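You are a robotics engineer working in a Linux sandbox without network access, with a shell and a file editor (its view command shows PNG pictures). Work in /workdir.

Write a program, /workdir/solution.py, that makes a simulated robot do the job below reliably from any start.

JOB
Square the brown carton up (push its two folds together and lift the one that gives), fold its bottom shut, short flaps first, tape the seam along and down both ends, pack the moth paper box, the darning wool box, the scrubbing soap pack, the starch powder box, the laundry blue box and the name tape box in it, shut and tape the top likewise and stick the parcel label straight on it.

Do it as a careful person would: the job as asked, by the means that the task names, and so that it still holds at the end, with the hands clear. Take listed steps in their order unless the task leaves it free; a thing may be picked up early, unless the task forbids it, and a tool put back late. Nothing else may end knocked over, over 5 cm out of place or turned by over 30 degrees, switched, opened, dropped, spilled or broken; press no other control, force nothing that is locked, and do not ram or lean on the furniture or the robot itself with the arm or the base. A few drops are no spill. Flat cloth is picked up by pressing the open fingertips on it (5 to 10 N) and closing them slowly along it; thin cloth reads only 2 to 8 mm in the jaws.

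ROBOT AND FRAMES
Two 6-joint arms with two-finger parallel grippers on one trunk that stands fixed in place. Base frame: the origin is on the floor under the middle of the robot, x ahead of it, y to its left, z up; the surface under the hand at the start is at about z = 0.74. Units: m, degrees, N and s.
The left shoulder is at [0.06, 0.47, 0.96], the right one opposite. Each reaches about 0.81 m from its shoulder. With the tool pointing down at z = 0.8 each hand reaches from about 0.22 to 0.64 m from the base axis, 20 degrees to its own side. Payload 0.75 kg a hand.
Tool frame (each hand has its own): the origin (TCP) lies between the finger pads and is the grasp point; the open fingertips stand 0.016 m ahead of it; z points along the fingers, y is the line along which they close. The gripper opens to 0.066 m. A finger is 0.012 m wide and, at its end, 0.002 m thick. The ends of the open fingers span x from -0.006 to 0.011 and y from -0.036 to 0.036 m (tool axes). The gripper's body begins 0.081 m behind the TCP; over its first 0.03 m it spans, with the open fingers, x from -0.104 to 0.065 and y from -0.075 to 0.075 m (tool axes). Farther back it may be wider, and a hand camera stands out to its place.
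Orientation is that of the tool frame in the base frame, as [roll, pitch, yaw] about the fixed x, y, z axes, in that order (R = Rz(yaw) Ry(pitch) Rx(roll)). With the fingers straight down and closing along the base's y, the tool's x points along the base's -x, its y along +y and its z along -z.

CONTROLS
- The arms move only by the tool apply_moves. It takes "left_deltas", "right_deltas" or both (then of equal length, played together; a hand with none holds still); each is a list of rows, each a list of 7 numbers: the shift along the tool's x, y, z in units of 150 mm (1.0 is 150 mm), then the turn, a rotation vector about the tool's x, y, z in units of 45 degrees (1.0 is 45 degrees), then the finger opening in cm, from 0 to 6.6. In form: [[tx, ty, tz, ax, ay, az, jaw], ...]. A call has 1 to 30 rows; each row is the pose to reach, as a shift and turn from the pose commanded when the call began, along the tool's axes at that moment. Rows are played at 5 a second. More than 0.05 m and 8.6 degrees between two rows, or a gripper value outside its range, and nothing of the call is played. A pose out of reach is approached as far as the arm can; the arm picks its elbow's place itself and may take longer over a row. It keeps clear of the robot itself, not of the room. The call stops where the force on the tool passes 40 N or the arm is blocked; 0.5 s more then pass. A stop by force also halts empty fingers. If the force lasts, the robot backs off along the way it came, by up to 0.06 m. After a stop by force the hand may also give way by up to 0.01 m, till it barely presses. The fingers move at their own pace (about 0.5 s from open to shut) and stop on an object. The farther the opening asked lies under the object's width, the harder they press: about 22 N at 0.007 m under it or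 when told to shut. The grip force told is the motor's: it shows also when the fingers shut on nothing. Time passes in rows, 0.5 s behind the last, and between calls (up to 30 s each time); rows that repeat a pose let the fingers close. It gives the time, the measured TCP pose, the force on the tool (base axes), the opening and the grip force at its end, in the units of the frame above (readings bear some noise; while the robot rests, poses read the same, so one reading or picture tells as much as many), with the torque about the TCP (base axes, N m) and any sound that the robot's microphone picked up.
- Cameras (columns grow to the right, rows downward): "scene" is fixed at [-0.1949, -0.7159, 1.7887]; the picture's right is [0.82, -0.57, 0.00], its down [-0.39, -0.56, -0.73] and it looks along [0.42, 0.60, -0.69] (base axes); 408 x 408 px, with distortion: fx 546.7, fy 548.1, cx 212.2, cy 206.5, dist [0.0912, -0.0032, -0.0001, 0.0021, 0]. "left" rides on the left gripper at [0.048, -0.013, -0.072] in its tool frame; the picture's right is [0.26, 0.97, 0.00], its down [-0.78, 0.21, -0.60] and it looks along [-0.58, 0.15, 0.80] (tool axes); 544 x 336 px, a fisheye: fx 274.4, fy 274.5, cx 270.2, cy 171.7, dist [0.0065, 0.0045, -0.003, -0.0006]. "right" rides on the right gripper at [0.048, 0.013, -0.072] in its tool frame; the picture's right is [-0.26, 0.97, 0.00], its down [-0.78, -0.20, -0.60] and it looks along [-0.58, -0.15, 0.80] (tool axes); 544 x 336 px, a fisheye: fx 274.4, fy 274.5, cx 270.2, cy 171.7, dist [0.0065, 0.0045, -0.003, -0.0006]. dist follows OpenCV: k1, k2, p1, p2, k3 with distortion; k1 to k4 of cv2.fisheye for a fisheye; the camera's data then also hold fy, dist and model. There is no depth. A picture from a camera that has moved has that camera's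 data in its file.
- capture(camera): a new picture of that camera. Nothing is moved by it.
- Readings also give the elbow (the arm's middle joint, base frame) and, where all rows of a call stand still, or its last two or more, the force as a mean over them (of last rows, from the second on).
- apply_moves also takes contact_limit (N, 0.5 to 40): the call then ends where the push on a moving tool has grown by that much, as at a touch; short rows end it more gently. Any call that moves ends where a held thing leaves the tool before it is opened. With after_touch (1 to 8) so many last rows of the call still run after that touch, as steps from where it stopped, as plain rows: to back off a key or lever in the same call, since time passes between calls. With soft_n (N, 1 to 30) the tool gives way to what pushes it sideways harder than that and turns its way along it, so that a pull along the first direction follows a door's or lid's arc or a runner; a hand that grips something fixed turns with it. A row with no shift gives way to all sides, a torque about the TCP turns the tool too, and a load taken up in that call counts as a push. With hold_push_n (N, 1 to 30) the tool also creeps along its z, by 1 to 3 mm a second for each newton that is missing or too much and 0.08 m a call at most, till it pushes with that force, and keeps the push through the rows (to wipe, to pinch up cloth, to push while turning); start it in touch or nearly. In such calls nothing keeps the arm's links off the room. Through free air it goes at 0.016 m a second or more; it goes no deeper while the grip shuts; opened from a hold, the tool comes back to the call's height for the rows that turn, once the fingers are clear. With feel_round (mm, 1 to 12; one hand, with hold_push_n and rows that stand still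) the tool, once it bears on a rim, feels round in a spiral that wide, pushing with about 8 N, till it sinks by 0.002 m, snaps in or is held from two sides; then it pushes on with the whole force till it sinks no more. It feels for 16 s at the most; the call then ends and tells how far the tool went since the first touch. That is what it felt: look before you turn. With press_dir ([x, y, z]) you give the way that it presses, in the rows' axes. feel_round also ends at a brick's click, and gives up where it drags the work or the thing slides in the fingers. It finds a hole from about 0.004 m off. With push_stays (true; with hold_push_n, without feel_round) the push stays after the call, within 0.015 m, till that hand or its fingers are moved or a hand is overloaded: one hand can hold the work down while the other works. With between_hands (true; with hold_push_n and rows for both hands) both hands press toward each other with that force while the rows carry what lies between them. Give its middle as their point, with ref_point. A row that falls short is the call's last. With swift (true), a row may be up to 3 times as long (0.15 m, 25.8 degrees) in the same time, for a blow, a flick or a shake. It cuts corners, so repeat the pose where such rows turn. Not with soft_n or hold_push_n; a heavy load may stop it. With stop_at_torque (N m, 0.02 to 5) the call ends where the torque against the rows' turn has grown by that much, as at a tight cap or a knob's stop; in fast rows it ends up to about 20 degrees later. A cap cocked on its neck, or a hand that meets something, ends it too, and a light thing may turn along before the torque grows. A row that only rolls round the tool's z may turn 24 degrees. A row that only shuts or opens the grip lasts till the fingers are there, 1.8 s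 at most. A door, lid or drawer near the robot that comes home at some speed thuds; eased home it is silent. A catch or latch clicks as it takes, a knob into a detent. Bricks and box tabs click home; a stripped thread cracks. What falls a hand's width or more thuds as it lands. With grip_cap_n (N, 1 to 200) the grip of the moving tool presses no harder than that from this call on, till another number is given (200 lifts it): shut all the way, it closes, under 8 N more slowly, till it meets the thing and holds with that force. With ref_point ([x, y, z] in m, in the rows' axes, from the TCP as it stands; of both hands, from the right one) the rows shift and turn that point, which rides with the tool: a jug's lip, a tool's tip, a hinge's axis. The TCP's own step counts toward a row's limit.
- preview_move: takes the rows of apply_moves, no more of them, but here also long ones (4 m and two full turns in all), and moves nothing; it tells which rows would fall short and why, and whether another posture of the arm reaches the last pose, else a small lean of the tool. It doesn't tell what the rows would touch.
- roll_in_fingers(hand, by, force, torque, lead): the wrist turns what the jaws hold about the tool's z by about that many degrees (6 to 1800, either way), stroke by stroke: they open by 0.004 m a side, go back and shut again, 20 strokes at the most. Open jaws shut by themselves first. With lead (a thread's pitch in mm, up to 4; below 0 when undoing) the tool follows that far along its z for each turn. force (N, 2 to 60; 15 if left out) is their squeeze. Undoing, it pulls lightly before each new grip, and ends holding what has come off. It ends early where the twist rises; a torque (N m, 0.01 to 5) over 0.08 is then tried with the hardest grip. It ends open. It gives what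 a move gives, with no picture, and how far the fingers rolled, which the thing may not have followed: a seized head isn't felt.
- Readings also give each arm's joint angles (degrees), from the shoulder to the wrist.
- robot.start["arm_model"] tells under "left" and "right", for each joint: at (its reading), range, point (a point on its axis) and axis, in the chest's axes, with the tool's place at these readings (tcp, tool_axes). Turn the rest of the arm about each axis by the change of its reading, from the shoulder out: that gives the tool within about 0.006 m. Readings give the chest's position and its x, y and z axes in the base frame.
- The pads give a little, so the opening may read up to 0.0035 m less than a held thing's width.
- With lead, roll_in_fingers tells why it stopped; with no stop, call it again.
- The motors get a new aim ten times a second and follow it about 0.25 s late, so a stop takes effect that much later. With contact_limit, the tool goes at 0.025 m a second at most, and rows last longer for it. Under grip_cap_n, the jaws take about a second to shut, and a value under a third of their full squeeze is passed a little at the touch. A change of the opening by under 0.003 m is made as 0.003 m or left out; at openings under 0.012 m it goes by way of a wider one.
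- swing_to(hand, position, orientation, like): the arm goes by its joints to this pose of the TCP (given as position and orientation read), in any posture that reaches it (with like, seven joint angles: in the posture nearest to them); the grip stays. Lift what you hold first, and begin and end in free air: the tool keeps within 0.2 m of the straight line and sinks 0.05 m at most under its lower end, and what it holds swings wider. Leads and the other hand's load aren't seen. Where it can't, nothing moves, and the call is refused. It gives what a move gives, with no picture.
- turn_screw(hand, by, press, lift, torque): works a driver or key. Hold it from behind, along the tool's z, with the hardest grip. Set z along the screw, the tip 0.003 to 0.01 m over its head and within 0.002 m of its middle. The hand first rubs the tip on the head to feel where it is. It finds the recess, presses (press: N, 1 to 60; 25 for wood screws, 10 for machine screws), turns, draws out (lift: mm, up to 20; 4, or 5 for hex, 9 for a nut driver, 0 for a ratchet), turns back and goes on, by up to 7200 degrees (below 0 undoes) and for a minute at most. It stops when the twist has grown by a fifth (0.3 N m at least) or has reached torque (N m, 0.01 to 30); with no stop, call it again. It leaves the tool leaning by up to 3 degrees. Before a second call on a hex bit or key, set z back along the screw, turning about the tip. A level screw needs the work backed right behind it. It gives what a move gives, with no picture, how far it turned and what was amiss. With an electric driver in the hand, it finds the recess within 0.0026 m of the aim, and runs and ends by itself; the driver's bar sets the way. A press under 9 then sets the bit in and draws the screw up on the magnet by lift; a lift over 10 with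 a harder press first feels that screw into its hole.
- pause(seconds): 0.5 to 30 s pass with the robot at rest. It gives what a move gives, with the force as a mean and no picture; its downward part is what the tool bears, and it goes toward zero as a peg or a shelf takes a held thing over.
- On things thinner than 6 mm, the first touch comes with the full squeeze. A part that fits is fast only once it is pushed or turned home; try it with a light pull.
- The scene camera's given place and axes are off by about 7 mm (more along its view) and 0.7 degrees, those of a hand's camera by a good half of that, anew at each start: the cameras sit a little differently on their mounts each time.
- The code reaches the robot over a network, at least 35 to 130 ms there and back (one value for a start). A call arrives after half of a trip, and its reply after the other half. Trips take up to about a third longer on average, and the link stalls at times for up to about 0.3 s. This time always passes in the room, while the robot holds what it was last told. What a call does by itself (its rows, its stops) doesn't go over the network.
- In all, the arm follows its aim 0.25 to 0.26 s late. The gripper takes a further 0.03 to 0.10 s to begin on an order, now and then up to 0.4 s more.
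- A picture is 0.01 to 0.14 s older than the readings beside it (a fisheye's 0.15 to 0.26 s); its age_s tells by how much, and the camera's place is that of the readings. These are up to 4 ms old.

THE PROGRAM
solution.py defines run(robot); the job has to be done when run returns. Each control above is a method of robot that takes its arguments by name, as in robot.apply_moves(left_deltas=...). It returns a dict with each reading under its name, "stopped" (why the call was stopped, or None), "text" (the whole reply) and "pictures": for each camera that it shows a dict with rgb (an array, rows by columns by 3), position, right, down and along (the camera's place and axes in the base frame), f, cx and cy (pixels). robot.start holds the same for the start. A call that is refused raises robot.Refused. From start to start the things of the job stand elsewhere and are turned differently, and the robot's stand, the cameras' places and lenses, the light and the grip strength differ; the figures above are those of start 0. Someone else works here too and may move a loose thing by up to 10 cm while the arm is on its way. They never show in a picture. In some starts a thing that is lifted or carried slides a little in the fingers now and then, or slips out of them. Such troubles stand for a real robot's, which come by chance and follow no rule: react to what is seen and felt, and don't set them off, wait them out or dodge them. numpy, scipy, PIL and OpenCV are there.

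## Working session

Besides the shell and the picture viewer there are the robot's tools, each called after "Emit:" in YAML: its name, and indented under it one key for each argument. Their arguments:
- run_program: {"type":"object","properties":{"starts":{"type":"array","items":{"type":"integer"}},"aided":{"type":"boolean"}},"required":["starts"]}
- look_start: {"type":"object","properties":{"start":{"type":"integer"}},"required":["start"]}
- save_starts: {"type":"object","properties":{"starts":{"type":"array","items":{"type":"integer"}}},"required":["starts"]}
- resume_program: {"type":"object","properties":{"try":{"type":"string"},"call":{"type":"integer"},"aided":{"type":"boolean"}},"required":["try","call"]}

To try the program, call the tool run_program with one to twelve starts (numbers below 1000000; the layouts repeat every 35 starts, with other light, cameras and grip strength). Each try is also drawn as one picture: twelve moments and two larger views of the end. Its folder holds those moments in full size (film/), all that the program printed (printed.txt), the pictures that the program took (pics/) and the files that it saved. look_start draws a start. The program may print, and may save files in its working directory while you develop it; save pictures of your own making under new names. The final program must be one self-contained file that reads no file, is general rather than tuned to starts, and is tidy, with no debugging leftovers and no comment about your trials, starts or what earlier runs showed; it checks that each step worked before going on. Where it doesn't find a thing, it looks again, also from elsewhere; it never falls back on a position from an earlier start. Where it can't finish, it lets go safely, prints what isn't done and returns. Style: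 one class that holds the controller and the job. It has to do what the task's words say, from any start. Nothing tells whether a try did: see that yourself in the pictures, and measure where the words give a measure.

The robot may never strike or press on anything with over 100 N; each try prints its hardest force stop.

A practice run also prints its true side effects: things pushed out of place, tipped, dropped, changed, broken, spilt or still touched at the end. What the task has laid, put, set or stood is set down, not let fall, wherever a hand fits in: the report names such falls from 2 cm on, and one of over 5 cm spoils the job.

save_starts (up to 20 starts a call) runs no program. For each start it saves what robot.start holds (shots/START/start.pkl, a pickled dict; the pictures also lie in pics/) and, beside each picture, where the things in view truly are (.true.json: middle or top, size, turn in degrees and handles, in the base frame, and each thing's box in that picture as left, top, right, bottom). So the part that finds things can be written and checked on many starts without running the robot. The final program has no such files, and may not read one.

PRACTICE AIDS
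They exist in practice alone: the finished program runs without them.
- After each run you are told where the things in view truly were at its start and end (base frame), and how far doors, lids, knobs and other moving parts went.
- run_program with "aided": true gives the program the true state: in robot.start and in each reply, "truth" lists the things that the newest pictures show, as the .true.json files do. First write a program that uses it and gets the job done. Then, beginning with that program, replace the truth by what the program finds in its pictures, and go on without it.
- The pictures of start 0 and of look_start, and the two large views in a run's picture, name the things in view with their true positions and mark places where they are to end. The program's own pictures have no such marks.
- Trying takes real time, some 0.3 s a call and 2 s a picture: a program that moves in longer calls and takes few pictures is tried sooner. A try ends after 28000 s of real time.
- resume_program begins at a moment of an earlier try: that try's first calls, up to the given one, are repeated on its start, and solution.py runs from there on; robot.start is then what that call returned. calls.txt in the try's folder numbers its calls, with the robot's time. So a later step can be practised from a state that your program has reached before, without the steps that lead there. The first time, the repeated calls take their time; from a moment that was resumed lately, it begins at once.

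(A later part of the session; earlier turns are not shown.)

```bash
cd /workdir; cat src/00_head.py src/10_arm.py src/20_camera.py
```

```text
"""Square up, tape, pack, shut and label a carton with two arms."""
import itertools
import re
from collections import namedtuple
from functools import partial
from types import SimpleNamespace

import cv2
import numpy as np
from scipy.spatial.distance import cdist
from scipy.spatial.transform import Rotation

HANDS = ("left", "right")
OTHER = {"left": "right", "right": "left"}
X, Y, UP = np.eye(3)
ZERO = np.zeros(3)
TABLE, BOARD_TOP = 0.74, 1.07

# A waypoint: TCP position, tool axes, opening (cm) and wanted push (N). None keeps the last value.
Aim = namedtuple("Aim", "p R jaw push", defaults=(None, None, None, None))


class Failed(Exception):
    """A step of the job did not work."""


# ---------------------------------------------------------------- geometry

def vec(*values):
    return np.array(values, float)


def unit(v):
    return np.asarray(v, float) / np.linalg.norm(v)


def turn(axis, degrees):
    return cv2.Rodrigues(unit(axis) * np.radians(degrees))[0]


def rx(degrees):
    return turn((1, 0, 0), degrees)


def ry(degrees):
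    return turn((0, 1, 0), degrees)


def rz(degrees):
    return turn((0, 0, 1), degrees)


def rotvec(R):
    """Rotation vector in degrees."""
    return np.degrees(Rotation.from_matrix(R).as_rotvec())


def from_rotvec(degrees):
    return cv2.Rodrigues(np.radians(np.asarray(degrees, float)))[0]


def axes(z, y):
    """Tool axes with the fingers along z, closing as nearly as possible along y."""
    z = unit(z)
    y = unit(y - z * np.dot(y, z))
    return np.column_stack([np.cross(y, z), y, z])


def sind(degrees):
    return np.sin(np.radians(degrees))


def cosd(degrees):
    return np.cos(np.radians(degrees))


def wrap(degrees, period=360):
    return (degrees + period / 2) % period - period / 2


def heading(v):
    return np.degrees(np.arctan2(v[1], v[0]))


def aim(point, R, offset, jaw=None, push=None):
    """The waypoint that puts the tool's point `offset` at `point`."""
    return Aim(point - R @ np.asarray(offset, float), R, jaw, push)


def placed(path, x, y, yaw):
    """Waypoints given in the frame of a thing that stands on the table, in the base frame."""
    if not isinstance(path, Aim):
        return [placed(point, x, y, yaw) for point in path]
    R = rz(yaw)
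    return Aim(R @ path.p + (x, y, TABLE), R @ path.R, path.jaw, R @ (ZERO if path.push is None else path.push))


def raised(point, height, jaw=None):
    return point._replace(p=point.p + height * UP, jaw=point.jaw if jaw is None else jaw)


def pair(stages):
    """The two hands' paths from stages that hold a waypoint for each."""
    return [list(path) for path in zip(*stages)]


def leaning(degrees):
    """Tool axes with the fingers down and toward +x, the hand's camera on the +x side."""
    return axes(vec(sind(degrees), 0, -cosd(degrees)), -Y)


DOWN = axes(-UP, Y)


# ---------------------------------------------------------------- arm model

SIDE = {"left": -1, "right": 1}
SHOULDER = {hand: vec(0.06, -0.47 * side, 0.96) for hand, side in SIDE.items()}
UPPER_ARM, FOREARM, WRIST_TO_TCP, ELBOW_OFFSET = 0.3059, 0.3, 0.2, 11.31
REACH = 0.601
JOINT_MIN, JOINT_MAX = vec(-175, -104, 2, -175, -105, -175), vec(175, 70, 178, 175, 126, 175)
JOINT_STIFFNESS = vec(86, 290, 300, 45, 93, 20)
JOINT_FRICTION, FRICTION_PER_SAG = vec(0.28, 0.21, 0.57, 0.19, 0.2, 0.41), vec(0, 0.45, 0, 1, 0, 0)
SLACK = vec(1.5, 1.8, 1.45, 0.4, 0.2, 0.5)  # share of the friction that a small reversal has to overcome


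def links(hand, q):
    """TCP, tool axes, elbow, wrist and the six joint axes."""
    side = SIDE[hand]
    waist = rz(side * q[0])
    elbow = SHOULDER[hand] + waist @ ry(q[1] + ELBOW_OFFSET)[:, 2] * UPPER_ARM
    forearm = waist @ ry(q[1] + q[2])
    wrist = elbow + forearm[:, 2] * FOREARM
    rolled = forearm @ rz(side * q[3])
    R = rolled @ ry(q[4]) @ rz(side * q[5])
    hinges = np.array([side * UP, waist[:, 1], waist[:, 1], side * forearm[:, 2], rolled[:, 1], side * R[:, 2]])
    return wrist + R[:, 2] * WRIST_TO_TCP, R, elbow, wrist, hinges


def forward(hand, q):
    return links(hand, q)[:2]


def stretch(hand, p, R):
    """Distance from the shoulder to the wrist."""
    return np.linalg.norm(p - R[:, 2] * WRIST_TO_TCP - SHOULDER[hand])


def postures(hand, p, R):
    """Both wrist postures for a pose; a pose out of reach is drawn in."""
    side = SIDE[hand]
    w = p - R[:, 2] * WRIST_TO_TCP - SHOULDER[hand]
    d = np.clip(np.linalg.norm(w), 0.06, REACH)
    waist, dip = heading(w), np.degrees(np.arctan2(np.hypot(w[0], w[1]), w[2]))
    upper = np.degrees(np.arccos((UPPER_ARM ** 2 + d * d - FOREARM ** 2) / (2 * UPPER_ARM * d)))
    lower = np.degrees(np.arccos((FOREARM ** 2 + d * d - UPPER_ARM ** 2) / (2 * FOREARM * d)))
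    shoulder = dip - upper - ELBOW_OFFSET
    M = (rz(waist) @ ry(dip + lower)).T @ R
    bend = np.degrees(np.arccos(np.clip(M[2, 2], -1, 1)))
    roll, twist = heading(M[:, 2]), np.degrees(np.arctan2(M[2, 1], -M[2, 0]))
    return [vec(side * waist, shoulder, dip + lower - shoulder, side * wrap(roll + flip), sign * bend,
                side * wrap(twist + flip)) for sign, flip in ((1, 0), (-1, 180))]


def nearest(hand, q, p, R):
    """The joint angles for a pose that follow on from q."""
    return min((q + wrap(other - q) for other in postures(hand, p, R)), key=lambda other: np.abs(other - q).sum())


def margin(q):
    return min((q - JOINT_MIN).min(), (JOINT_MAX - q).min())


def ease(hand, start, path):
    """How well the arm follows a path from these joint angles: 1 is with ease, below 0 it cannot."""
    q, least = start, 1.0
    for a, b in zip([path[0], *path], path):
        spin = rotvec(a.R.T @ b.R)
        count = 1 + int(max(np.linalg.norm(b.p - a.p) / 0.04, np.linalg.norm(spin) / 12))
        for t in np.arange(1, count + 1) / count:
            p, R = a.p + t * (b.p - a.p), a.R @ from_rotvec(t * spin)
            q = nearest(hand, q, p, R)
            least = min(least, margin(q) / 10, (abs(q[4]) - 6) / 10, (REACH - 0.002 - stretch(hand, p, R)) / 0.02)
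    return least


def posture(hand, path):
    """The ease of a path and the joint angles to begin it with; the wrist bent forward is preferred."""
    options = []
    for q in postures(hand, path[0].p, path[0].R):
        options.append((ease(hand, q, path), q))
        if options[-1][0] > 0.8:
            break
    return max(options, key=lambda option: option[0] + 0.1 * (option[1][4] > 0))


def yielding(hand, q, force, offset=(0, 0, 0)):
    """How far the joints give, in degrees, to a force on the tool's point `offset`."""
    p, R, elbow, wrist, hinges = links(hand, q)
    levers = p + R @ np.asarray(offset, float) - np.array([SHOULDER[hand]] * 2 + [elbow] + [wrist] * 3)
    return np.degrees(np.cross(hinges, levers) @ force / JOINT_STIFFNESS)


def sag(hand, q):
    """How far the joints give, in degrees, to the arm's own weight."""
    _, R, elbow, wrist, hinges = links(hand, q)
    shoulder, z = SHOULDER[hand], R[:, 2]
    levers = np.array([UP, 0.86 * (elbow - shoulder) + 2.06 * (wrist - shoulder) + 0.25 * z,
                       1.74 * (wrist - elbow), 0.5 * z, 0.37 * z, UP])
    return np.einsum("ij,ij->i", hinges, np.cross(levers, -UP))


# Points of the hand in its tool frame: the tip of the shut fingers, one finger's outside, and the rest.
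TIP, TIP_EDGE = vec(0.0025, 0, 0.016), vec(-0.003, 0, 0.016)
FINGER = np.array([(x, y, z) for xs, y, z in (((-0.003, 0.008), 0.002, 0.016), ((-0.013, 0.015), 0.015, -0.015),
                                              ((-0.022, 0.025), 0.024, -0.04)) for x in xs])
PALM = np.array([(x, y, z) for x in (-0.034, 0.019) for y in (-0.075, 0, 0.075) for z in (-0.072, -0.105)]
                + [(x, y, z) for x, zs in ((-0.104, (-0.087, -0.13)), (0.065, (-0.065, -0.1)))
                   for y in (-0.025, 0.025) for z in zs]
                + [(x, y, z) for x in (-0.03, 0.03) for y in (-0.035, 0.035) for z in (-0.16, -0.23)])
NOTHING = np.zeros((0, 3))
READY = vec(0, -25, 110)
ASIDE = vec(0, -30, 115, 0, 85, 0)
JOINT_SWEEP = vec(1, 1, 1, 0.5, 0.5, 0.25)


def body(hand, q, jaw, held=NOTHING):
    """Points on the underside of the forearm (the first six), on the hand and on what it holds."""
    p, R, elbow, wrist, _ = links(hand, q)
    finger = FINGER + (0, jaw / 200, 0)
    return np.vstack([elbow + np.arange(6)[:, None] * (wrist - elbow) / 5 - 0.035 * UP,
                      p + np.vstack([finger, finger * (1, -1, 1), PALM, held]) @ R.T])


def clearances(hand, points, blocks):
    """How far an arm's points stay from its own shoulder and from each block."""
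    return np.array([np.linalg.norm(points[6:] - SHOULDER[hand], axis=1).min() - 0.11,
                     *(block.distances(points).min() for block in blocks)])


def merit(hand, path, blocks):
    """How well an arm follows a path among blocks: 1 is with ease, below 0 it cannot."""
    if max(stretch(hand, point.p, point.R) for point in path) > REACH:
        return -1
    least, q = posture(hand, path)
    for point in path if least > 0 else []:
        q = nearest(hand, q, point.p, point.R)
        least = min(least, clearances(hand, body(hand, q, point.jaw or 0), blocks).min() / 0.008)
    return least


def sweep(change):
    """A measure of how far a change of the joints moves the hand."""
    return np.abs(change * JOINT_SWEEP).max(axis=-1)


class Block(namedtuple("Block", "centre yaw size top")):
    """An upright block that stands for a thing or for a place."""

    @property
    def pose(self):
        return self.centre[0], self.centre[1], self.yaw

    def distances(self, points):
        cos, sin = cosd(self.yaw), sind(self.yaw)
        flat = np.abs((points[:, :2] - self.centre[:2]) @ ((cos, -sin), (sin, cos))) - np.divide(self.size, 2)
        outside = np.column_stack([flat, points[:, 2] - self.top])
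        return np.linalg.norm(np.maximum(outside, 0), axis=1) + np.minimum(outside.max(axis=1), 0)

    def footprint(self):
        along, across = np.meshgrid(*(np.linspace(-size / 2, size / 2, 2 + int(size / 0.025)) for size in self.size))
        return np.column_stack([along.ravel(), across.ravel(), 0 * along.ravel()]) @ rz(self.yaw).T + (*self.centre[:2], 0)

    def gap(self, other):
        return other.distances(self.footprint()).min()


# ---------------------------------------------------------------- hand cameras

# How far an arm may truly be from its readings: six joints (degrees), its camera's place (mm) and axes (degrees).
FAULT_SPREAD = vec(2, 0.7, 1, 4, 2.5, 3, 3, 3, 3, 0.3, 0.3, 0.3)
GRID = np.s_[2::4, 2::4]


def grown(mask, size):
    return cv2.dilate(mask.astype(np.uint8), np.ones((size, size), np.uint8)) > 0


def shrunk(mask, size):
    return ~grown(~mask, size)


def hulls(mask):
    """The mask with each of its patches filled out to its convex hull."""
    filled = np.zeros(mask.shape, np.uint8)
    for contour in cv2.findContours(mask.astype(np.uint8), cv2.RETR_EXTERNAL, cv2.CHAIN_APPROX_SIMPLE)[0]:
        hull = cv2.convexHull(contour)
        cv2.fillPoly(filled, [hull if cv2.contourArea(hull) < 3 * cv2.contourArea(contour) else contour], 1)
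    return filled > 0


def colours(rgb):
    """Masks of the things' colours, and of the dark grey of the robot, which may hide them."""
    h, s, v = cv2.split(cv2.cvtColor(cv2.GaussianBlur(rgb.astype(np.float32) / 255, (3, 3), 0.7), cv2.COLOR_RGB2HSV))

    def tone(first, last, saturation, value=0.2):
        return ((h - first) % 360 < (last - first) % 360) & (s > saturation) & (v > value)

    green, white, red = tone(80, 180, 0.09), (s < 0.16) & (v > 0.62), tone(350, 14, 0.45)
    vivid = green & (s > (np.median(s[green]) if green.any() else 0.2) + 0.11)
    printed = {"green": vivid, "purple": tone(245, 300, 0.2), "blue": tone(195, 240, 0.3), "red": red,
               "yellow": tone(42, 80, 0.65) | tone(47, 80, 0.52) | tone(56, 80, 0.38), "pink": tone(315, 2, 0.17, 0.3) & ~red}
    _, panels, stats, _ = cv2.connectedComponentsWithStats(np.uint8(white | (s < 0.3) & (v > 0.7) & ~green), connectivity=4)
    masks = {"table": green & ~vivid, "white": white & ~green, "saturation": s,
             "grey": grown(shrunk((v < 0.56) & ((s < 0.27) | (s * v < 0.09)) & ~green | (v < 0.15), 5), 5)}
    dark = (v < 0.2) & ~tone(80, 180, 0.09, 0.13)
    for name, mask in printed.items():
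        core = shrunk(mask, 3)
        touching = np.bincount(panels[grown(core, 7)], minlength=len(stats))
        own = touching > 1.2 * np.sqrt(stats[:, cv2.CC_STAT_AREA])
        masks[name] = hulls(mask | (panels > 0) & own[panels] | dark & grown(core, 11))
    masks["carton"] = tone(24, 60, 0.24, 0.27) & ~masks["yellow"]
    return masks


def view_of(hand, q, picture):
    """A picture with its camera's place in the tool frame; q are the joint angles as they read."""
    p, R = forward(hand, q)
    camera = Rotation.from_matrix(np.column_stack([picture[key] for key in ("right", "down", "along")])).as_matrix()
    view = SimpleNamespace(hand=hand, q=q, eye=R.T @ (picture["position"] - p), mount=R.T @ camera, patches={},
                           lens=np.array([[picture["f"], 0, picture["cx"]], [0, picture["fy"], picture["cy"]], [0, 0, 1]]),
                           dist=np.asarray(picture["dist"], float), masks=colours(picture["rgb"]))
    rows, columns = np.indices(picture["rgb"].shape[:2])
    view.rays = rays(view, np.stack([columns[GRID], rows[GRID]], axis=-1))
    return view


def place(view, fault):
    """Set the true place and axes of the view's camera."""
    p, R = forward(view.hand, view.q + fault[:6])
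    view.origin, view.axes = p + R @ (view.eye + fault[6:9] / 1000), R @ from_rotvec(fault[9:]) @ view.mount
    return view


def rays(view, pixels):
    """Directions of pixels in the camera's axes."""
    flat = cv2.fisheye.undistortPoints(np.asarray(pixels, float).reshape(-1, 1, 2), view.lens, view.dist)[:, 0]
    directions = np.column_stack([flat, np.ones(len(flat))])
    return directions / np.linalg.norm(directions, axis=1, keepdims=True)


def project(view, points):
    """Pixels of points given in the base frame."""
    x, y, z = np.moveaxis((np.asarray(points) - view.origin) @ view.axes, -1, 0)
    radius = np.hypot(x, y) + 1e-12
    angle = np.minimum(np.arctan2(radius, z), 1.5)
    scale = angle * np.polyval([*view.dist[::-1], 1], angle ** 2) / radius
    return np.stack([x * scale, y * scale], axis=-1) * np.diag(view.lens)[:2] + view.lens[:2, 2]


def shows(view, colour, points):
    """How much of a colour the points show, and which of them can be seen at all."""
    column, row = np.moveaxis(np.rint(project(view, points)).astype(int), -1, 0)
    height, width = view.masks[colour].shape
    inside = (column >= 0) & (column < width) & (row >= 0) & (row < height)
    column, row = column * inside, row * inside
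    return inside * view.masks[colour][row, column], inside & ~view.masks["grey"][row, column]


def patches(view, colour):
    """A colour's patches: their areas and middles, the grid cells they fill and the rays along their borders.

    Borders are left out where the robot or the picture's edge cuts a patch off."""
    if colour not in view.patches:
        mask = shrunk(grown(view.masks[colour], 3), 3).astype(np.uint8)
        cut = np.pad(grown(view.masks["grey"] & (colour != "white"), 7)[3:-3, 3:-3], 3, constant_values=True)
        found, filled = SimpleNamespace(middles=[], border=NOTHING), np.zeros_like(mask)
        for contour in cv2.findContours(mask, cv2.RETR_EXTERNAL, cv2.CHAIN_APPROX_NONE)[0]:
            area, contour = cv2.contourArea(contour), contour[:, 0]
            if area > 50:
                along = np.roll(contour, -2, axis=0) - np.roll(contour, 2, axis=0)
                outward = along[:, ::-1] * (-1, 1) / (np.linalg.norm(along, axis=1, keepdims=True) + 1e-9)
                border = rays(view, contour + 0.45 * outward)
                found.middles.append((area, unit(border.mean(axis=0))))
                found.border = np.vstack([found.border, border[~cut[contour[:, 1], contour[:, 0]]][::2]])
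                cv2.drawContours(filled, [contour], 0, 1, cv2.FILLED)
        found.cells = filled[GRID].ravel() > 0
        view.patches[colour] = found
    return view.patches[colour]


def beyond(view, solids, directions):
    """How many pixels the rays pass outside the silhouette of some convex solids; negative inside."""
    distances = []
    for corners in solids:
        corners = (corners - view.origin) @ view.axes
        middle = unit(corners.mean(axis=0))
        flat = corners[:, :2] - np.outer(corners @ middle, middle[:2])
        hull = corners[cv2.convexHull(np.float32(flat / np.maximum(corners @ middle, 1e-3)[:, None]), returnPoints=False)[:, 0]]
        planes = np.cross(hull, np.roll(hull, -1, axis=0))
        planes /= np.linalg.norm(planes, axis=1, keepdims=True) * -np.sign(planes.sum(axis=0) @ middle) + 1e-15
        distances.append((directions @ planes.T).max(axis=1))
    return np.min(distances, axis=0) * view.lens[0, 0]


def adjust(residuals, start, spread, scales):
    """Robust least squares on pixel residuals, held near `start` by the given spreads."""
    x = np.array(start, float)
    for scale in scales:
        now = residuals(x)
        slopes = np.column_stack([(residuals(x + step) - now) / 0.01 for step in np.diag(0.01 * spread)])
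        weighted = slopes.T * (0.1 / scale ** 2 / (1 + (now / (2 * scale)) ** 2) ** 2)
        x -= spread * np.linalg.solve(weighted @ slopes + np.eye(len(x)), weighted @ now + (x - start) / spread)
    return x


def agreement(views, colour, solids):
    """From 0 to 1: how well a colour fills the silhouette of the solids, and no more."""
    inside, around = [], []
    for view in views:
        cells, distances = patches(view, colour).cells, beyond(view, solids, view.rays)
        hidden = view.masks["grey"][GRID].ravel() & (colour != "white")
        inside.append(cells[(distances < -1.5) & ~hidden])
        around.append(cells[(distances > 1.5) & (distances < 7) & ~hidden])
    inside, around = np.concatenate(inside), np.concatenate(around)
    return inside.sum() / (len(inside) + 1) * (~around).sum() / (len(around) + 1)


def fit(views, colour, shape, starts, spread, enough=0.9):
    """The best agreement and the values for which `shape` gives it, tried from several starts."""
    best = -1, None
    for x in starts:
        for gate, scales in ((45, (24, 16, 12, 8)), (20, (8, 4, 4)), (7, (2, 2, 1, 1))):
            solids, borders = shape(x), [patches(view, colour).border for view in views]
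            borders = [border[np.abs(beyond(view, solids, border)) < gate] for view, border in zip(views, borders)]

            def residuals(values):
                moved = shape(values)
                return np.concatenate([beyond(view, moved, border) for view, border in zip(views, borders)])

            x = adjust(residuals, x, spread, scales)
        best = max(best, (agreement(views, colour, shape(x)), x), key=lambda pair: pair[0])
        if best[0] > enough:
            break
    return best


def spots(views, colour, height, count=3):
    """Where on the table the largest patches of a colour lie, taken at some height above it."""
    found = []
    for view in views:
        for area, middle in patches(view, colour).middles:
            ray = view.axes @ middle
            reach = (TABLE + height - view.origin[2]) / min(ray[2], -1e-3)
            x, y, _ = view.origin + reach * ray
            if 0.2 < x < 0.8 and abs(y) < 0.85:
                found.append((area * min(reach, 0.5) ** 2, x, y))
    return [(x, y) for _, x, y in sorted(found, reverse=True)[:count]]


MAP = np.stack(np.meshgrid(np.arange(0.1, 0.95, 0.005), np.arange(-0.9, 0.9, 0.005), [TABLE], indexing="ij"), -1)[:, :, 0]


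def chart(views, colour):
    """For each cell of the table's plane, the share of the views that see a colour there."""
    hits, seen = np.sum([shows(view, colour, MAP) for view in views], axis=0)
    return hits / np.maximum(seen, 1)


def largest(mask):
    """The points of the map in its largest connected patch."""
    _, labels, stats, _ = cv2.connectedComponentsWithStats(mask.astype(np.uint8))
    return MAP[labels == 1 + stats[1:, cv2.CC_STAT_AREA].argmax()] if mask.any() else NOTHING
```

```bash
cd /workdir; cat src/30_models.py src/35_poses.py src/40_control.py
```

```text
# ---------------------------------------------------------------- the things' shapes

ITEMS = {"moth paper box": ("green", (0.09, 0.054, 0.024)), "darning wool box": ("purple", (0.088, 0.05, 0.03)),
         "scrubbing soap pack": ("yellow", (0.085, 0.052, 0.034)), "starch powder box": ("pink", (0.08, 0.05, 0.038)),
         "laundry blue box": ("blue", (0.075, 0.048, 0.03)), "name tape box": ("red", (0.07, 0.042, 0.026))}
GUN, LABEL = "tape gun", "parcel label"
CUBE = np.array(list(itertools.product((0, 1), repeat=3)), float)
LONG, SHORT, HEIGHT, FLAP, CARD = 0.24, 0.17, 0.101, 0.0855, 0.0035
SHUT_HEIGHT = HEIGHT + 2 * CARD
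LABEL_SIZE, FEEDER_TOP = (0.114, 0.076), 0.075
# The carton's axes run along its long walls, from its bottom to its top, and from its front to its back wall.
# Its attitude is its turn about the first of them, starting from how it lies at first.
LYING, INVERTED, UPRIGHT = 0, -90, 90
BOTTOM, TOP = 0, 1
LONG_FLAPS, SHORT_FLAPS = np.s_[0::2], np.s_[1::2]


def cuboid(size, centre=(0, 0, 0)):
    return (CUBE - 0.5) * size + centre


def carton_plates(attitude, wall, flaps):
    """Walls and flaps of the carton about its middle; flaps holds four angles for each end."""
    long_side, short_side, axis = vec(LONG, 0, 0), SHORT * vec(cosd(wall), 0, sind(wall)), vec(0, 1, 0)
    corner, plates = -(long_side + short_side) / 2, []
    for index, side in enumerate((long_side, short_side, -long_side, -short_side)):
        along = unit(side)
        out = vec(along[2], 0, -along[0])
        plates.append(corner - axis * HEIGHT / 2 + CUBE @ [side, axis * HEIGHT, out * CARD])
        for end, angle in zip((-axis, axis), flaps[:, index]):
            hinge = corner + along * 0.004 + out * CARD / 2 + end * (HEIGHT / 2 - CARD * (index % 2))
            reach, face = end * cosd(angle) - out * sind(angle), out * cosd(angle) + end * sind(angle)
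            plates.append(hinge - face * CARD / 2 + CUBE @ [side - along * 0.008, reach * FLAP, face * CARD])
        corner = corner + side
    return np.array(plates) @ rx(attitude).T


def resting(solids):
    return solids - UP * solids[..., 2].min()


def set_down(solids, x, y, yaw):
    R = rz(yaw)
    return [corners @ R.T + (x, y, TABLE) for corners in solids]


# The red parts of the gun as it lies on its side, nose along x: its handle and the hub of its roll.
GUN_SHAPE = [cuboid((0.1275, 0.02, 0.03), (-0.0897, -0.0176, 0.028)),
             np.array([(0.034 + 0.0357 * cosd(a), 0.009 + 0.0357 * sind(a), 0.053) for a in range(0, 360, 15)])]
GUN_SIZE = (0.307, 0.125, 0.058)
LABEL_SHAPE = [cuboid((*LABEL_SIZE, 0.0005), (0, 0, FEEDER_TOP))]


def forms(name):
    """A thing's colour, and its solids and size for each way in which it may rest."""
    if name == GUN:
        return "red", [(GUN_SHAPE, GUN_SIZE)]
    if name == LABEL:
        return "white", [(LABEL_SHAPE, (*LABEL_SIZE, FEEDER_TOP))]
    colour, (length, width, height) = ITEMS[name]
    return colour, [([resting(cuboid(size))], size) for size in ((length, width, height), (length, height, width))]


def in_plain_sight(view, colour, solids):
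    """Whether each of the solids is near and shows most of itself."""
    for corners in solids:
        middle = corners.mean(axis=0)
        inner = middle + np.multiply.outer((0.3, 0.7), corners - middle)
        if np.linalg.norm(middle - view.origin) > 0.55 or shows(view, colour, inner)[0].mean() < 0.6:
            return False
    return True


def recognise(views, name, expected=None):
    """The block of a thing that the views show, or None."""
    colour, options = forms(name)
    best = 0.7, None
    for solids, size in options:
        starts = [vec(*expected.pose)] if expected else []
        starts += [vec(x, y, yaw) for x, y in spots(views, colour, 0.7 * size[2], 3 + len(views) // 2)
                   for yaw in range(0, 360 if name == GUN else 180, 45)]
        score, x = fit(views, colour, lambda x: set_down(solids, *x), starts, vec(0.03, 0.03, 30))
        if score > best[0] and any(in_plain_sight(view, colour, set_down(solids, *x)) for view in views):
            near = expected.yaw if expected and name in ITEMS else 0
            yaw = near + wrap(x[2] - near, 360 if name == GUN else 180)
            best = score, Block(vec(*x[:2], TABLE), yaw, size[:2], TABLE + size[2])
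        if best[0] > 0.85:
            break
    return best[1]


# ---------------------------------------------------------------- the hands' poses at the things
# All are in the frame of the thing: on the table under its middle, x along its length. Those at the carton
# are for the left hand at its -x end; turned by 180 degrees they serve the right hand.

def fold_aims(yaw, left, right, leans=(0, 0), push=ZERO):
    """The shut fingertips at these points of the base frame, at the two folds of the flat carton."""
    return (aim(left, rz(yaw) @ leaning(18 + leans[0]) @ rz(180), TIP_EDGE, 0, 0.85 * push),
            aim(right, rz(yaw + 180) @ leaning(22 + leans[1]) @ rz(180), TIP_EDGE, 0, -push))


def squeeze_aim(hand, attitude, roll, hold, height, gap=0.0, force=0.0):
    """Open fingers on a short wall; `hold` is their place on it in the carton's axes."""
    side = rz(180 * HANDS.index(hand))
    tilt = np.interp(attitude, (INVERTED, LYING, UPRIGHT), (10, 0, 17))
    point = rx(attitude) @ hold + height * UP - side @ X * (LONG / 2 + CARD + gap)
    return aim(point, rx(attitude + roll) @ side @ ry(tilt) @ axes(X, Y), TIP, 4.5, side @ X * force)


def short_flap_aim(hinge, angle, radius=0.06, force=0.0):
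    """The shut fingertips on the outside of a short flap."""
    outside = vec(-cosd(angle), 0, sind(angle))
    point = vec(0.0015 - LONG / 2, 0, hinge) + radius * vec(sind(angle), 0, cosd(angle)) + 0.004 * outside
    return aim(point, leaning(np.interp(angle, (120, 150), (20, 3))), TIP, 0, -outside * force)


def long_flap_aim(hinge, angle, side, force=0.0, gap=0.0):
    """The shut fingers on the far long flap, outside it (side 1) or inside (-1).

    Their flank bears on its edge while it is steep, their tips on its face after that."""
    along, face = vec(0, -sind(angle), cosd(angle)), side * vec(0, cosd(angle), sind(angle))
    on_edge = FLAP * along + 0.02 * (X - UP) + side * (0.016 + gap) * Y
    on_face = 0.06 * along + 0.003 * face
    point = vec(0, SHORT / 2 - 0.0015, hinge) + on_edge + np.clip((side * angle - 35) / 45, 0, 1) * (on_face - on_edge)
    return aim(point, leaning(45), TIP, 0, -force * vec(0, 0.6 * face[1], max(face[2], 0.3)))


def couple_aims(azimuth, distance, lever, height):
    """Two fingertips on opposite walls, off their middles; the left one's wall faces `azimuth`."""
    point = rz(azimuth) @ vec(distance, lever, 0)
    return [aim(side * point + height * UP, axes(vec(0, -side, -1), side * X), TIP, 0) for side in (1, -1)]


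# Held by its handle, the gun sinks nose down till the handle lies on the camera's housing.
GUN_GRIP, GUN_DROOP = Aim(vec(-0.055, -0.0175, 0.026), DOWN, 5.0), 41
GUN_IN_TOOL = ry(GUN_DROOP) @ DOWN
GUN_ROLLER = GUN_IN_TOOL @ vec(0.201, -0.0335, 0)


def roller_aim(x, z, slope, push=ZERO):
    """The gun's roller on the line of the seam; it travels toward -x, the handle `slope` degrees up from there."""
    nose, flank = vec(cosd(slope), 0, -sind(slope)), vec(sind(slope), 0, cosd(slope))
    return aim(vec(x, 0, z), np.column_stack([nose, flank, np.cross(nose, flank)]) @ GUN_IN_TOOL.T, GUN_ROLLER, 0, push)


def gun_way_down(pose):
    """The gun's nose is set down first, and its handle is lowered about it."""
    arc = [Aim(GUN_GRIP.p + 0.2 * vec(1 - cosd(angle), 0, sind(angle)), DOWN, 0) for angle in (GUN_DROOP, 30, 20, 10, 0)]
    return placed([raised(arc[0], 0.07), raised(arc[0], 0.02), *arc], *pose)


def item_grip(block, lean, offset=0.0, flip=0):
    """Fingers across an item, `offset` along it and leaning toward its -x end, or the other way round."""
    depth = min(0.02, block.top - TABLE - 0.009)
    point = aim(vec(offset, 0, block.top - TABLE - depth), ry(-lean) @ DOWN, TIP)
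    return Aim(rz(flip) @ point.p, rz(flip) @ point.R, min(6.6, 100 * block.size[1] + 2.2))


def rake_way(block, side, lean, pull):
    """The open fingers hook behind one long side of an item and pull it."""
    R = rz(90 * side) @ leaning(lean) @ rz(180)
    top, jaw = block.top - TABLE, 100 * block.size[0] - 3.5
    behind = block.size[1] / 2 + 0.01 + 0.012 * np.tan(np.radians(lean + 12))
    return placed([aim(vec(0, side * y, top + z), R, TIP, jaw) for y, z in (
        (0, 0.08), (behind, 0.02), (behind, -0.009), (behind - 0.008 - pull, -0.009), (behind - pull, 0.06))], *block.pose)


def label_way_off(skew, pitch, roll):
    """Fingers above and below the label's free end, at its middle or, skewed, at a corner, and the way off the feeder."""
    pinch = aim(vec(-0.045, -0.0006 * skew, FEEDER_TOP), rz(skew) @ ry(pitch) @ axes(X, roll * UP), TIP, 2.4 / cosd(pitch - 20))
    return [pinch._replace(p=pinch.p + by) for by in (-0.035 * rz(skew) @ X, ZERO, vec(-0.03, 0, 0.01), vec(-0.03, 0, 0.08))]


def label_way_down(skew, roll):
    """The label's hanging end meets the carton's top first, and the rest is lowered about it."""
    R = ry(22 + abs(skew) / 5) @ rz(skew) @ axes(X, roll * UP)
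    return [aim(vec(0.057 - 0.102 * cosd(angle), -0.0006 * skew, SHUT_HEIGHT + 0.102 * sind(angle) + up), R, TIP, 0)
            for angle, up in ((36, 0.04), (36, 0.005), (30, 0), (20, 0), (10, 0), (4, 0))]


# The items' places in the carton, in the order of the job: along it, across it, and the items underneath.
SLOTS = ((0.05, -1, ()), (-0.05, -1, ()), (0.05, 1, ()), (-0.05, 1, ()), (0.0, -1, (0, 1)), (0.0, 1, (2, 3)))


def packing_grip(hand, block, slot, flip):
    """The grip that keeps a hand clear of the carton's ends at an item's place."""
    along = -SIDE[hand] * slot[0]
    return item_grip(block, 15 + 140 * along, -0.4 * along, flip)


def way_in(grip, pose):
    """The way to a grip, from where the hand's camera sees the thing."""
    back = 0.02 * grip.R[:, 0] - 0.09 * grip.R[:, 2]
    return placed([grip._replace(p=grip.p + (*back[:2], 0.09)), raised(grip, 0.035), grip], *pose)


class Packer:
    """The controller of both arms and the steps of the job."""

    def __init__(self, robot):
        self.robot = robot
        self.now = robot.start
        self.arm = {hand: SimpleNamespace(jaw=6.6, load=None, held=NOTHING, put_back=None, fault=np.zeros(12)) for hand in HANDS}
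        self.blocks = {"table": Block(vec(0.6, 0), 0, (3, 3), TABLE + 0.08),
                       "stand": Block(vec(-0.2, 0), 0, (0.74, 1.4), TABLE + 0.09),
                       "board": Block(vec(0.85, 0), 0, (0.4, 1.0), BOARD_TOP)}
        self.carton = SimpleNamespace(pose=None, attitude=LYING, wall=2.0, flaps=np.zeros((2, 4)))
        self.free = self.bench = self.gun_home = None
        self.cameras, self.heard, self.stranded = {}, [], set()
        for hand in HANDS:
            self.rest(hand)
            if hand in self.now.get("pictures", {}):
                view = view_of(hand, self.reading(hand), self.now["pictures"][hand])
                self.cameras[hand] = view.eye, view.mount

    # ------------------------------------------------------------ motion

    def call(self, name, **arguments):
        reply = getattr(self.robot, name)(**arguments)
        if "left_position" in reply:
            self.now = reply
        self.heard += re.findall(r"heard: (.*)", reply["text"])
        return reply

    def reading(self, hand):
        """The joint angles as they read; the tool's pose tells them more finely."""
        q = np.delete(vec(*self.now[hand + "_joint angles"]), 2)
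        R = Rotation.from_euler("xyz", self.now[hand + "_orientation"], degrees=True).as_matrix()
        return nearest(hand, q, vec(*self.now[hand + "_position"]), R) if abs(q[4]) > 8 else q

    def joints(self, hand):
        return self.reading(hand) + self.arm[hand].fault[:6]

    def pose(self, hand):
        return forward(hand, self.joints(hand))

    def point(self, hand, offset):
        p, R = self.pose(hand)
        return p + R @ np.asarray(offset, float)

    def width(self, hand):
        return self.now[hand + "_width"]

    def rest(self, hand):
        """Take the place where the arm has come to rest as its goal."""
        arm = self.arm[hand]
        arm.p, arm.R = self.pose(hand)
        arm.q, arm.push, arm.way, arm.trim = self.joints(hand), ZERO, np.zeros(6), np.zeros(6)
        arm.command = self.lead(hand, arm.q, arm.way, arm.push)

    def lead(self, hand, q, way, push):
        """The pose to command so that the soft joints come to rest at q and press with `push`."""
        arm = self.arm[hand]
        give = sag(hand, q)
        if arm.load is not None:
            give = give + yielding(hand, q, -UP * arm.load[0], arm.load[1])
        friction = JOINT_FRICTION + FRICTION_PER_SAG * np.abs(give)
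        return forward(hand, q - arm.fault[:6] - give + way * friction + yielding(hand, q, push) + arm.trim)

    def play(self, tracks, **options):
        """Play rows of (joint angles, opening, push) for one or both hands; tells why they were stopped."""
        commands = {hand: [] for hand in tracks}
        for rows in zip(*tracks.values()):
            last = {hand: (commands[hand] or [self.arm[hand].command])[-1] for hand in tracks}
            goal = {}
            for hand, (q, jaw, push) in zip(tracks, rows):
                arm = self.arm[hand]
                arm.way = np.clip(arm.way + np.clip(2 * (q - arm.q) / 0.3, -2, 2), -1, 1)
                arm.q, arm.jaw, arm.push = q, jaw, push
                goal[hand] = self.lead(hand, q, arm.way, push)
            spin = {hand: rotvec(last[hand][1].T @ goal[hand][1]) for hand in tracks}
            count = max(1 + int(max(np.linalg.norm(goal[hand][0] - last[hand][0]) / 0.049,
                                    np.linalg.norm(spin[hand]) / 8.4)) for hand in tracks)
            for hand in tracks:
                p, R = last[hand][:2]
                commands[hand] += [(p + t * (goal[hand][0] - p), R @ from_rotvec(t * spin[hand]), self.arm[hand].jaw)
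                                   for t in np.arange(1, count + 1) / count]
        for first in range(0, len(next(iter(commands.values()))), 30):
            rows = {}
            for hand in tracks:
                arm, part = self.arm[hand], commands[hand][first:first + 30]
                p, R = arm.command
                rows[hand + "_deltas"] = [[*map(float, R.T @ (there - p) / 0.15),
                                           *map(float, rotvec(R.T @ turned) / 45), float(jaw)]
                                          for there, turned, jaw in part]
                arm.command = part[-1][:2]
                arm.p, arm.R = forward(hand, arm.q)
            reply = self.call("apply_moves", **rows, **options)
            stopped = reply["stopped"] or ("out of reach" in reply["text"] and "out of reach")
            if stopped:
                for hand in tracks:
                    self.rest(hand)
                return stopped
        return None

    def move(self, left=None, right=None, step=0.03, swivel=5.5, **options):
        """Move one or both hands in straight lines through a waypoint each, or through lists of equal length."""
        paths = {hand: [path] if isinstance(path, Aim) else path
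                 for hand, path in zip(HANDS, (left, right)) if path is not None}
        tracks = {hand: [] for hand in paths}
        last = {hand: Aim(arm.p, arm.R, arm.jaw, arm.push) for hand, arm in self.arm.items() if hand in paths}
        for aims in zip(*paths.values()):
            goal = {hand: Aim(*(old if new is None else new for old, new in zip(last[hand], target)))
                    for hand, target in zip(paths, aims)}
            spin = {hand: rotvec(last[hand].R.T @ goal[hand].R) for hand in paths}
            count = max(1, *(int(np.ceil(max(np.linalg.norm(goal[hand].p - last[hand].p) / step,
                                             np.linalg.norm(spin[hand]) / swivel,
                                             np.linalg.norm(goal[hand].push - last[hand].push) / 3) - 1e-6))
                             for hand in paths))
            for hand, track in tracks.items():
                a, b = last[hand], goal[hand]
                for t in np.arange(1, count + 1) / count:
                    q = nearest(hand, track[-1][0] if track else self.arm[hand].q,
                                a.p + t * (b.p - a.p), a.R @ from_rotvec(t * spin[hand]))
                    track.append((q, b.jaw, a.push + t * (b.push - a.push)))
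            last = goal
        return self.play(tracks, **options)

    def go(self, hand, path, **options):
        return self.move(**{hand: path}, **options)

    def shift(self, hand, by, jaw=None, push=None, **options):
        return self.go(hand, Aim(self.arm[hand].p + by, None, jaw, push), **options)

    def room(self, hand, q):
        """How far an arm and what it holds stay from the other arm, from its own shoulder and from each block."""
        arm, other = self.arm[hand], self.arm[OTHER[hand]]
        points, others = body(hand, q, arm.jaw, arm.held), body(OTHER[hand], other.q, other.jaw, other.held)
        return np.append(cdist(points, others).min() - 0.04, clearances(hand, points, self.blocks.values()))

    def route(self, hand, goal):
        """What a way through free air lacks in room, and its corners in joint angles."""
        start, ways = self.arm[hand].q, []
        for lifts in itertools.product((0, 12, 25, 40), repeat=2):
            first, last = (q - vec(0, np.clip(q[1] + 95, 0, lift), 0, 0, 0, 0) for q, lift in zip((start, goal), lifts))
            if start[4] * goal[4] > 0:
                ways.append([start, first, last, goal])
            for station in (first[:3], last[:3], READY):
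                before, after = (np.concatenate([station, q[3:]]) for q in (start, goal))
                if start[4] * goal[4] > 0:
                    ways.append([start, first, before, after, last, goal])
                    continue
                for q in (before, after):  # the wrist is stretched in a step of its own
                    bent = [vec(*q[:4], np.copysign(20, end[4]), q[5]) for end in (start, goal)]
                    ways.append([start, first, before, *bent, after, last, goal])
        wanted = np.minimum(0.03, np.minimum(self.room(hand, start), self.room(hand, goal)) - 0.004)
        best = np.inf, None
        for way in sorted(ways, key=lambda way: sweep(np.diff(way, axis=0)).sum()):
            lack = 0
            for q in (q for a, b in zip(way, way[1:]) for q in np.linspace(a, b, 2 + int(sweep(b - a) / 4))[1:]):
                lack = max(lack, (wanted - self.room(hand, q)).max())
                if lack >= best[0]:
                    break
            best = min(best, (lack, way), key=lambda pair: pair[0])
            if lack <= 0:
                break
        return best

    def travel(self, left=None, right=None):
        """Go through free air to given joint angles or to the start of a path. An idle hand makes way."""
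        for hand, target in zip(HANDS, (left, right)):
            if target is None:
                continue
            arm, other = self.arm[hand], self.arm[OTHER[hand]]
            if not isinstance(target, np.ndarray):
                arm.jaw = arm.jaw if target[0].jaw is None else target[0].jaw
                target = posture(hand, target)[1]
            idle = not other.push.any() and not len(other.held) and (hand == "left" or left is None)
            lack, way = self.route(hand, target)
            if idle and target is not ASIDE and (lack > 0.01 or self.room(hand, target)[0] < 0.03):
                self.withdraw(OTHER[hand])
                way = self.route(hand, target)[1]
            arm.trim, track = np.zeros(6), []
            for a, b in zip(way, way[1:]):
                poses = [forward(hand, q) for q in np.linspace(a, b, 13)]
                pace = max(max(np.linalg.norm(end[0] - begin[0]) / 0.044, np.linalg.norm(rotvec(begin[1].T @ end[1])) / 7.5)
                           for begin, end in zip(poses, poses[1:]))
                count = int(np.ceil(max(12 * pace, np.abs(b - a).max() / 8) - 1e-6))
                track += list(np.linspace(a, b, 1 + (7 if a[4] * b[4] < 0 else count)))[1:]
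            stopped = self.play({hand: [(q, arm.jaw, ZERO) for q in track + [target] * 2]})
            if stopped:
                raise Failed(f"the {hand} arm was held up on its way: {stopped}")
            arm.command = self.lead(hand, self.joints(hand), arm.way, ZERO)

    def withdraw(self, hand):
        if sweep(self.arm[hand].q - ASIDE) > 5:
            self.travel(**{hand: ASIDE})

    def settle(self, *hands, tolerance=0.0012, tries=2):
        """Take out what the joints lack of their goal."""
        for _ in range(tries):
            tracks = {}
            for hand in hands:
                arm = self.arm[hand]
                if np.linalg.norm(arm.p - self.pose(hand)[0]) > tolerance:
                    lack = arm.q - self.joints(hand)
                    lack[np.abs(lack) < 0.08] = 0
                    arm.way = np.clip(arm.way + SLACK * np.sign(lack), -1, 1)
                    arm.trim = np.clip(arm.trim + 0.8 * lack, -3, 3)
                    tracks[hand] = [(arm.q, arm.jaw, arm.push)] * 2
            if not tracks:
                return
            self.play(tracks)

    def grip(self, hand, jaw, rows=4, **options):
        return self.go(hand, [Aim(jaw=jaw)] * rows, **options)

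    def touch(self, hand, by, limit=5):
        """Move until the tool meets something; tells whether it did."""
        return bool(self.shift(hand, by, step=0.004, contact_limit=limit))
```

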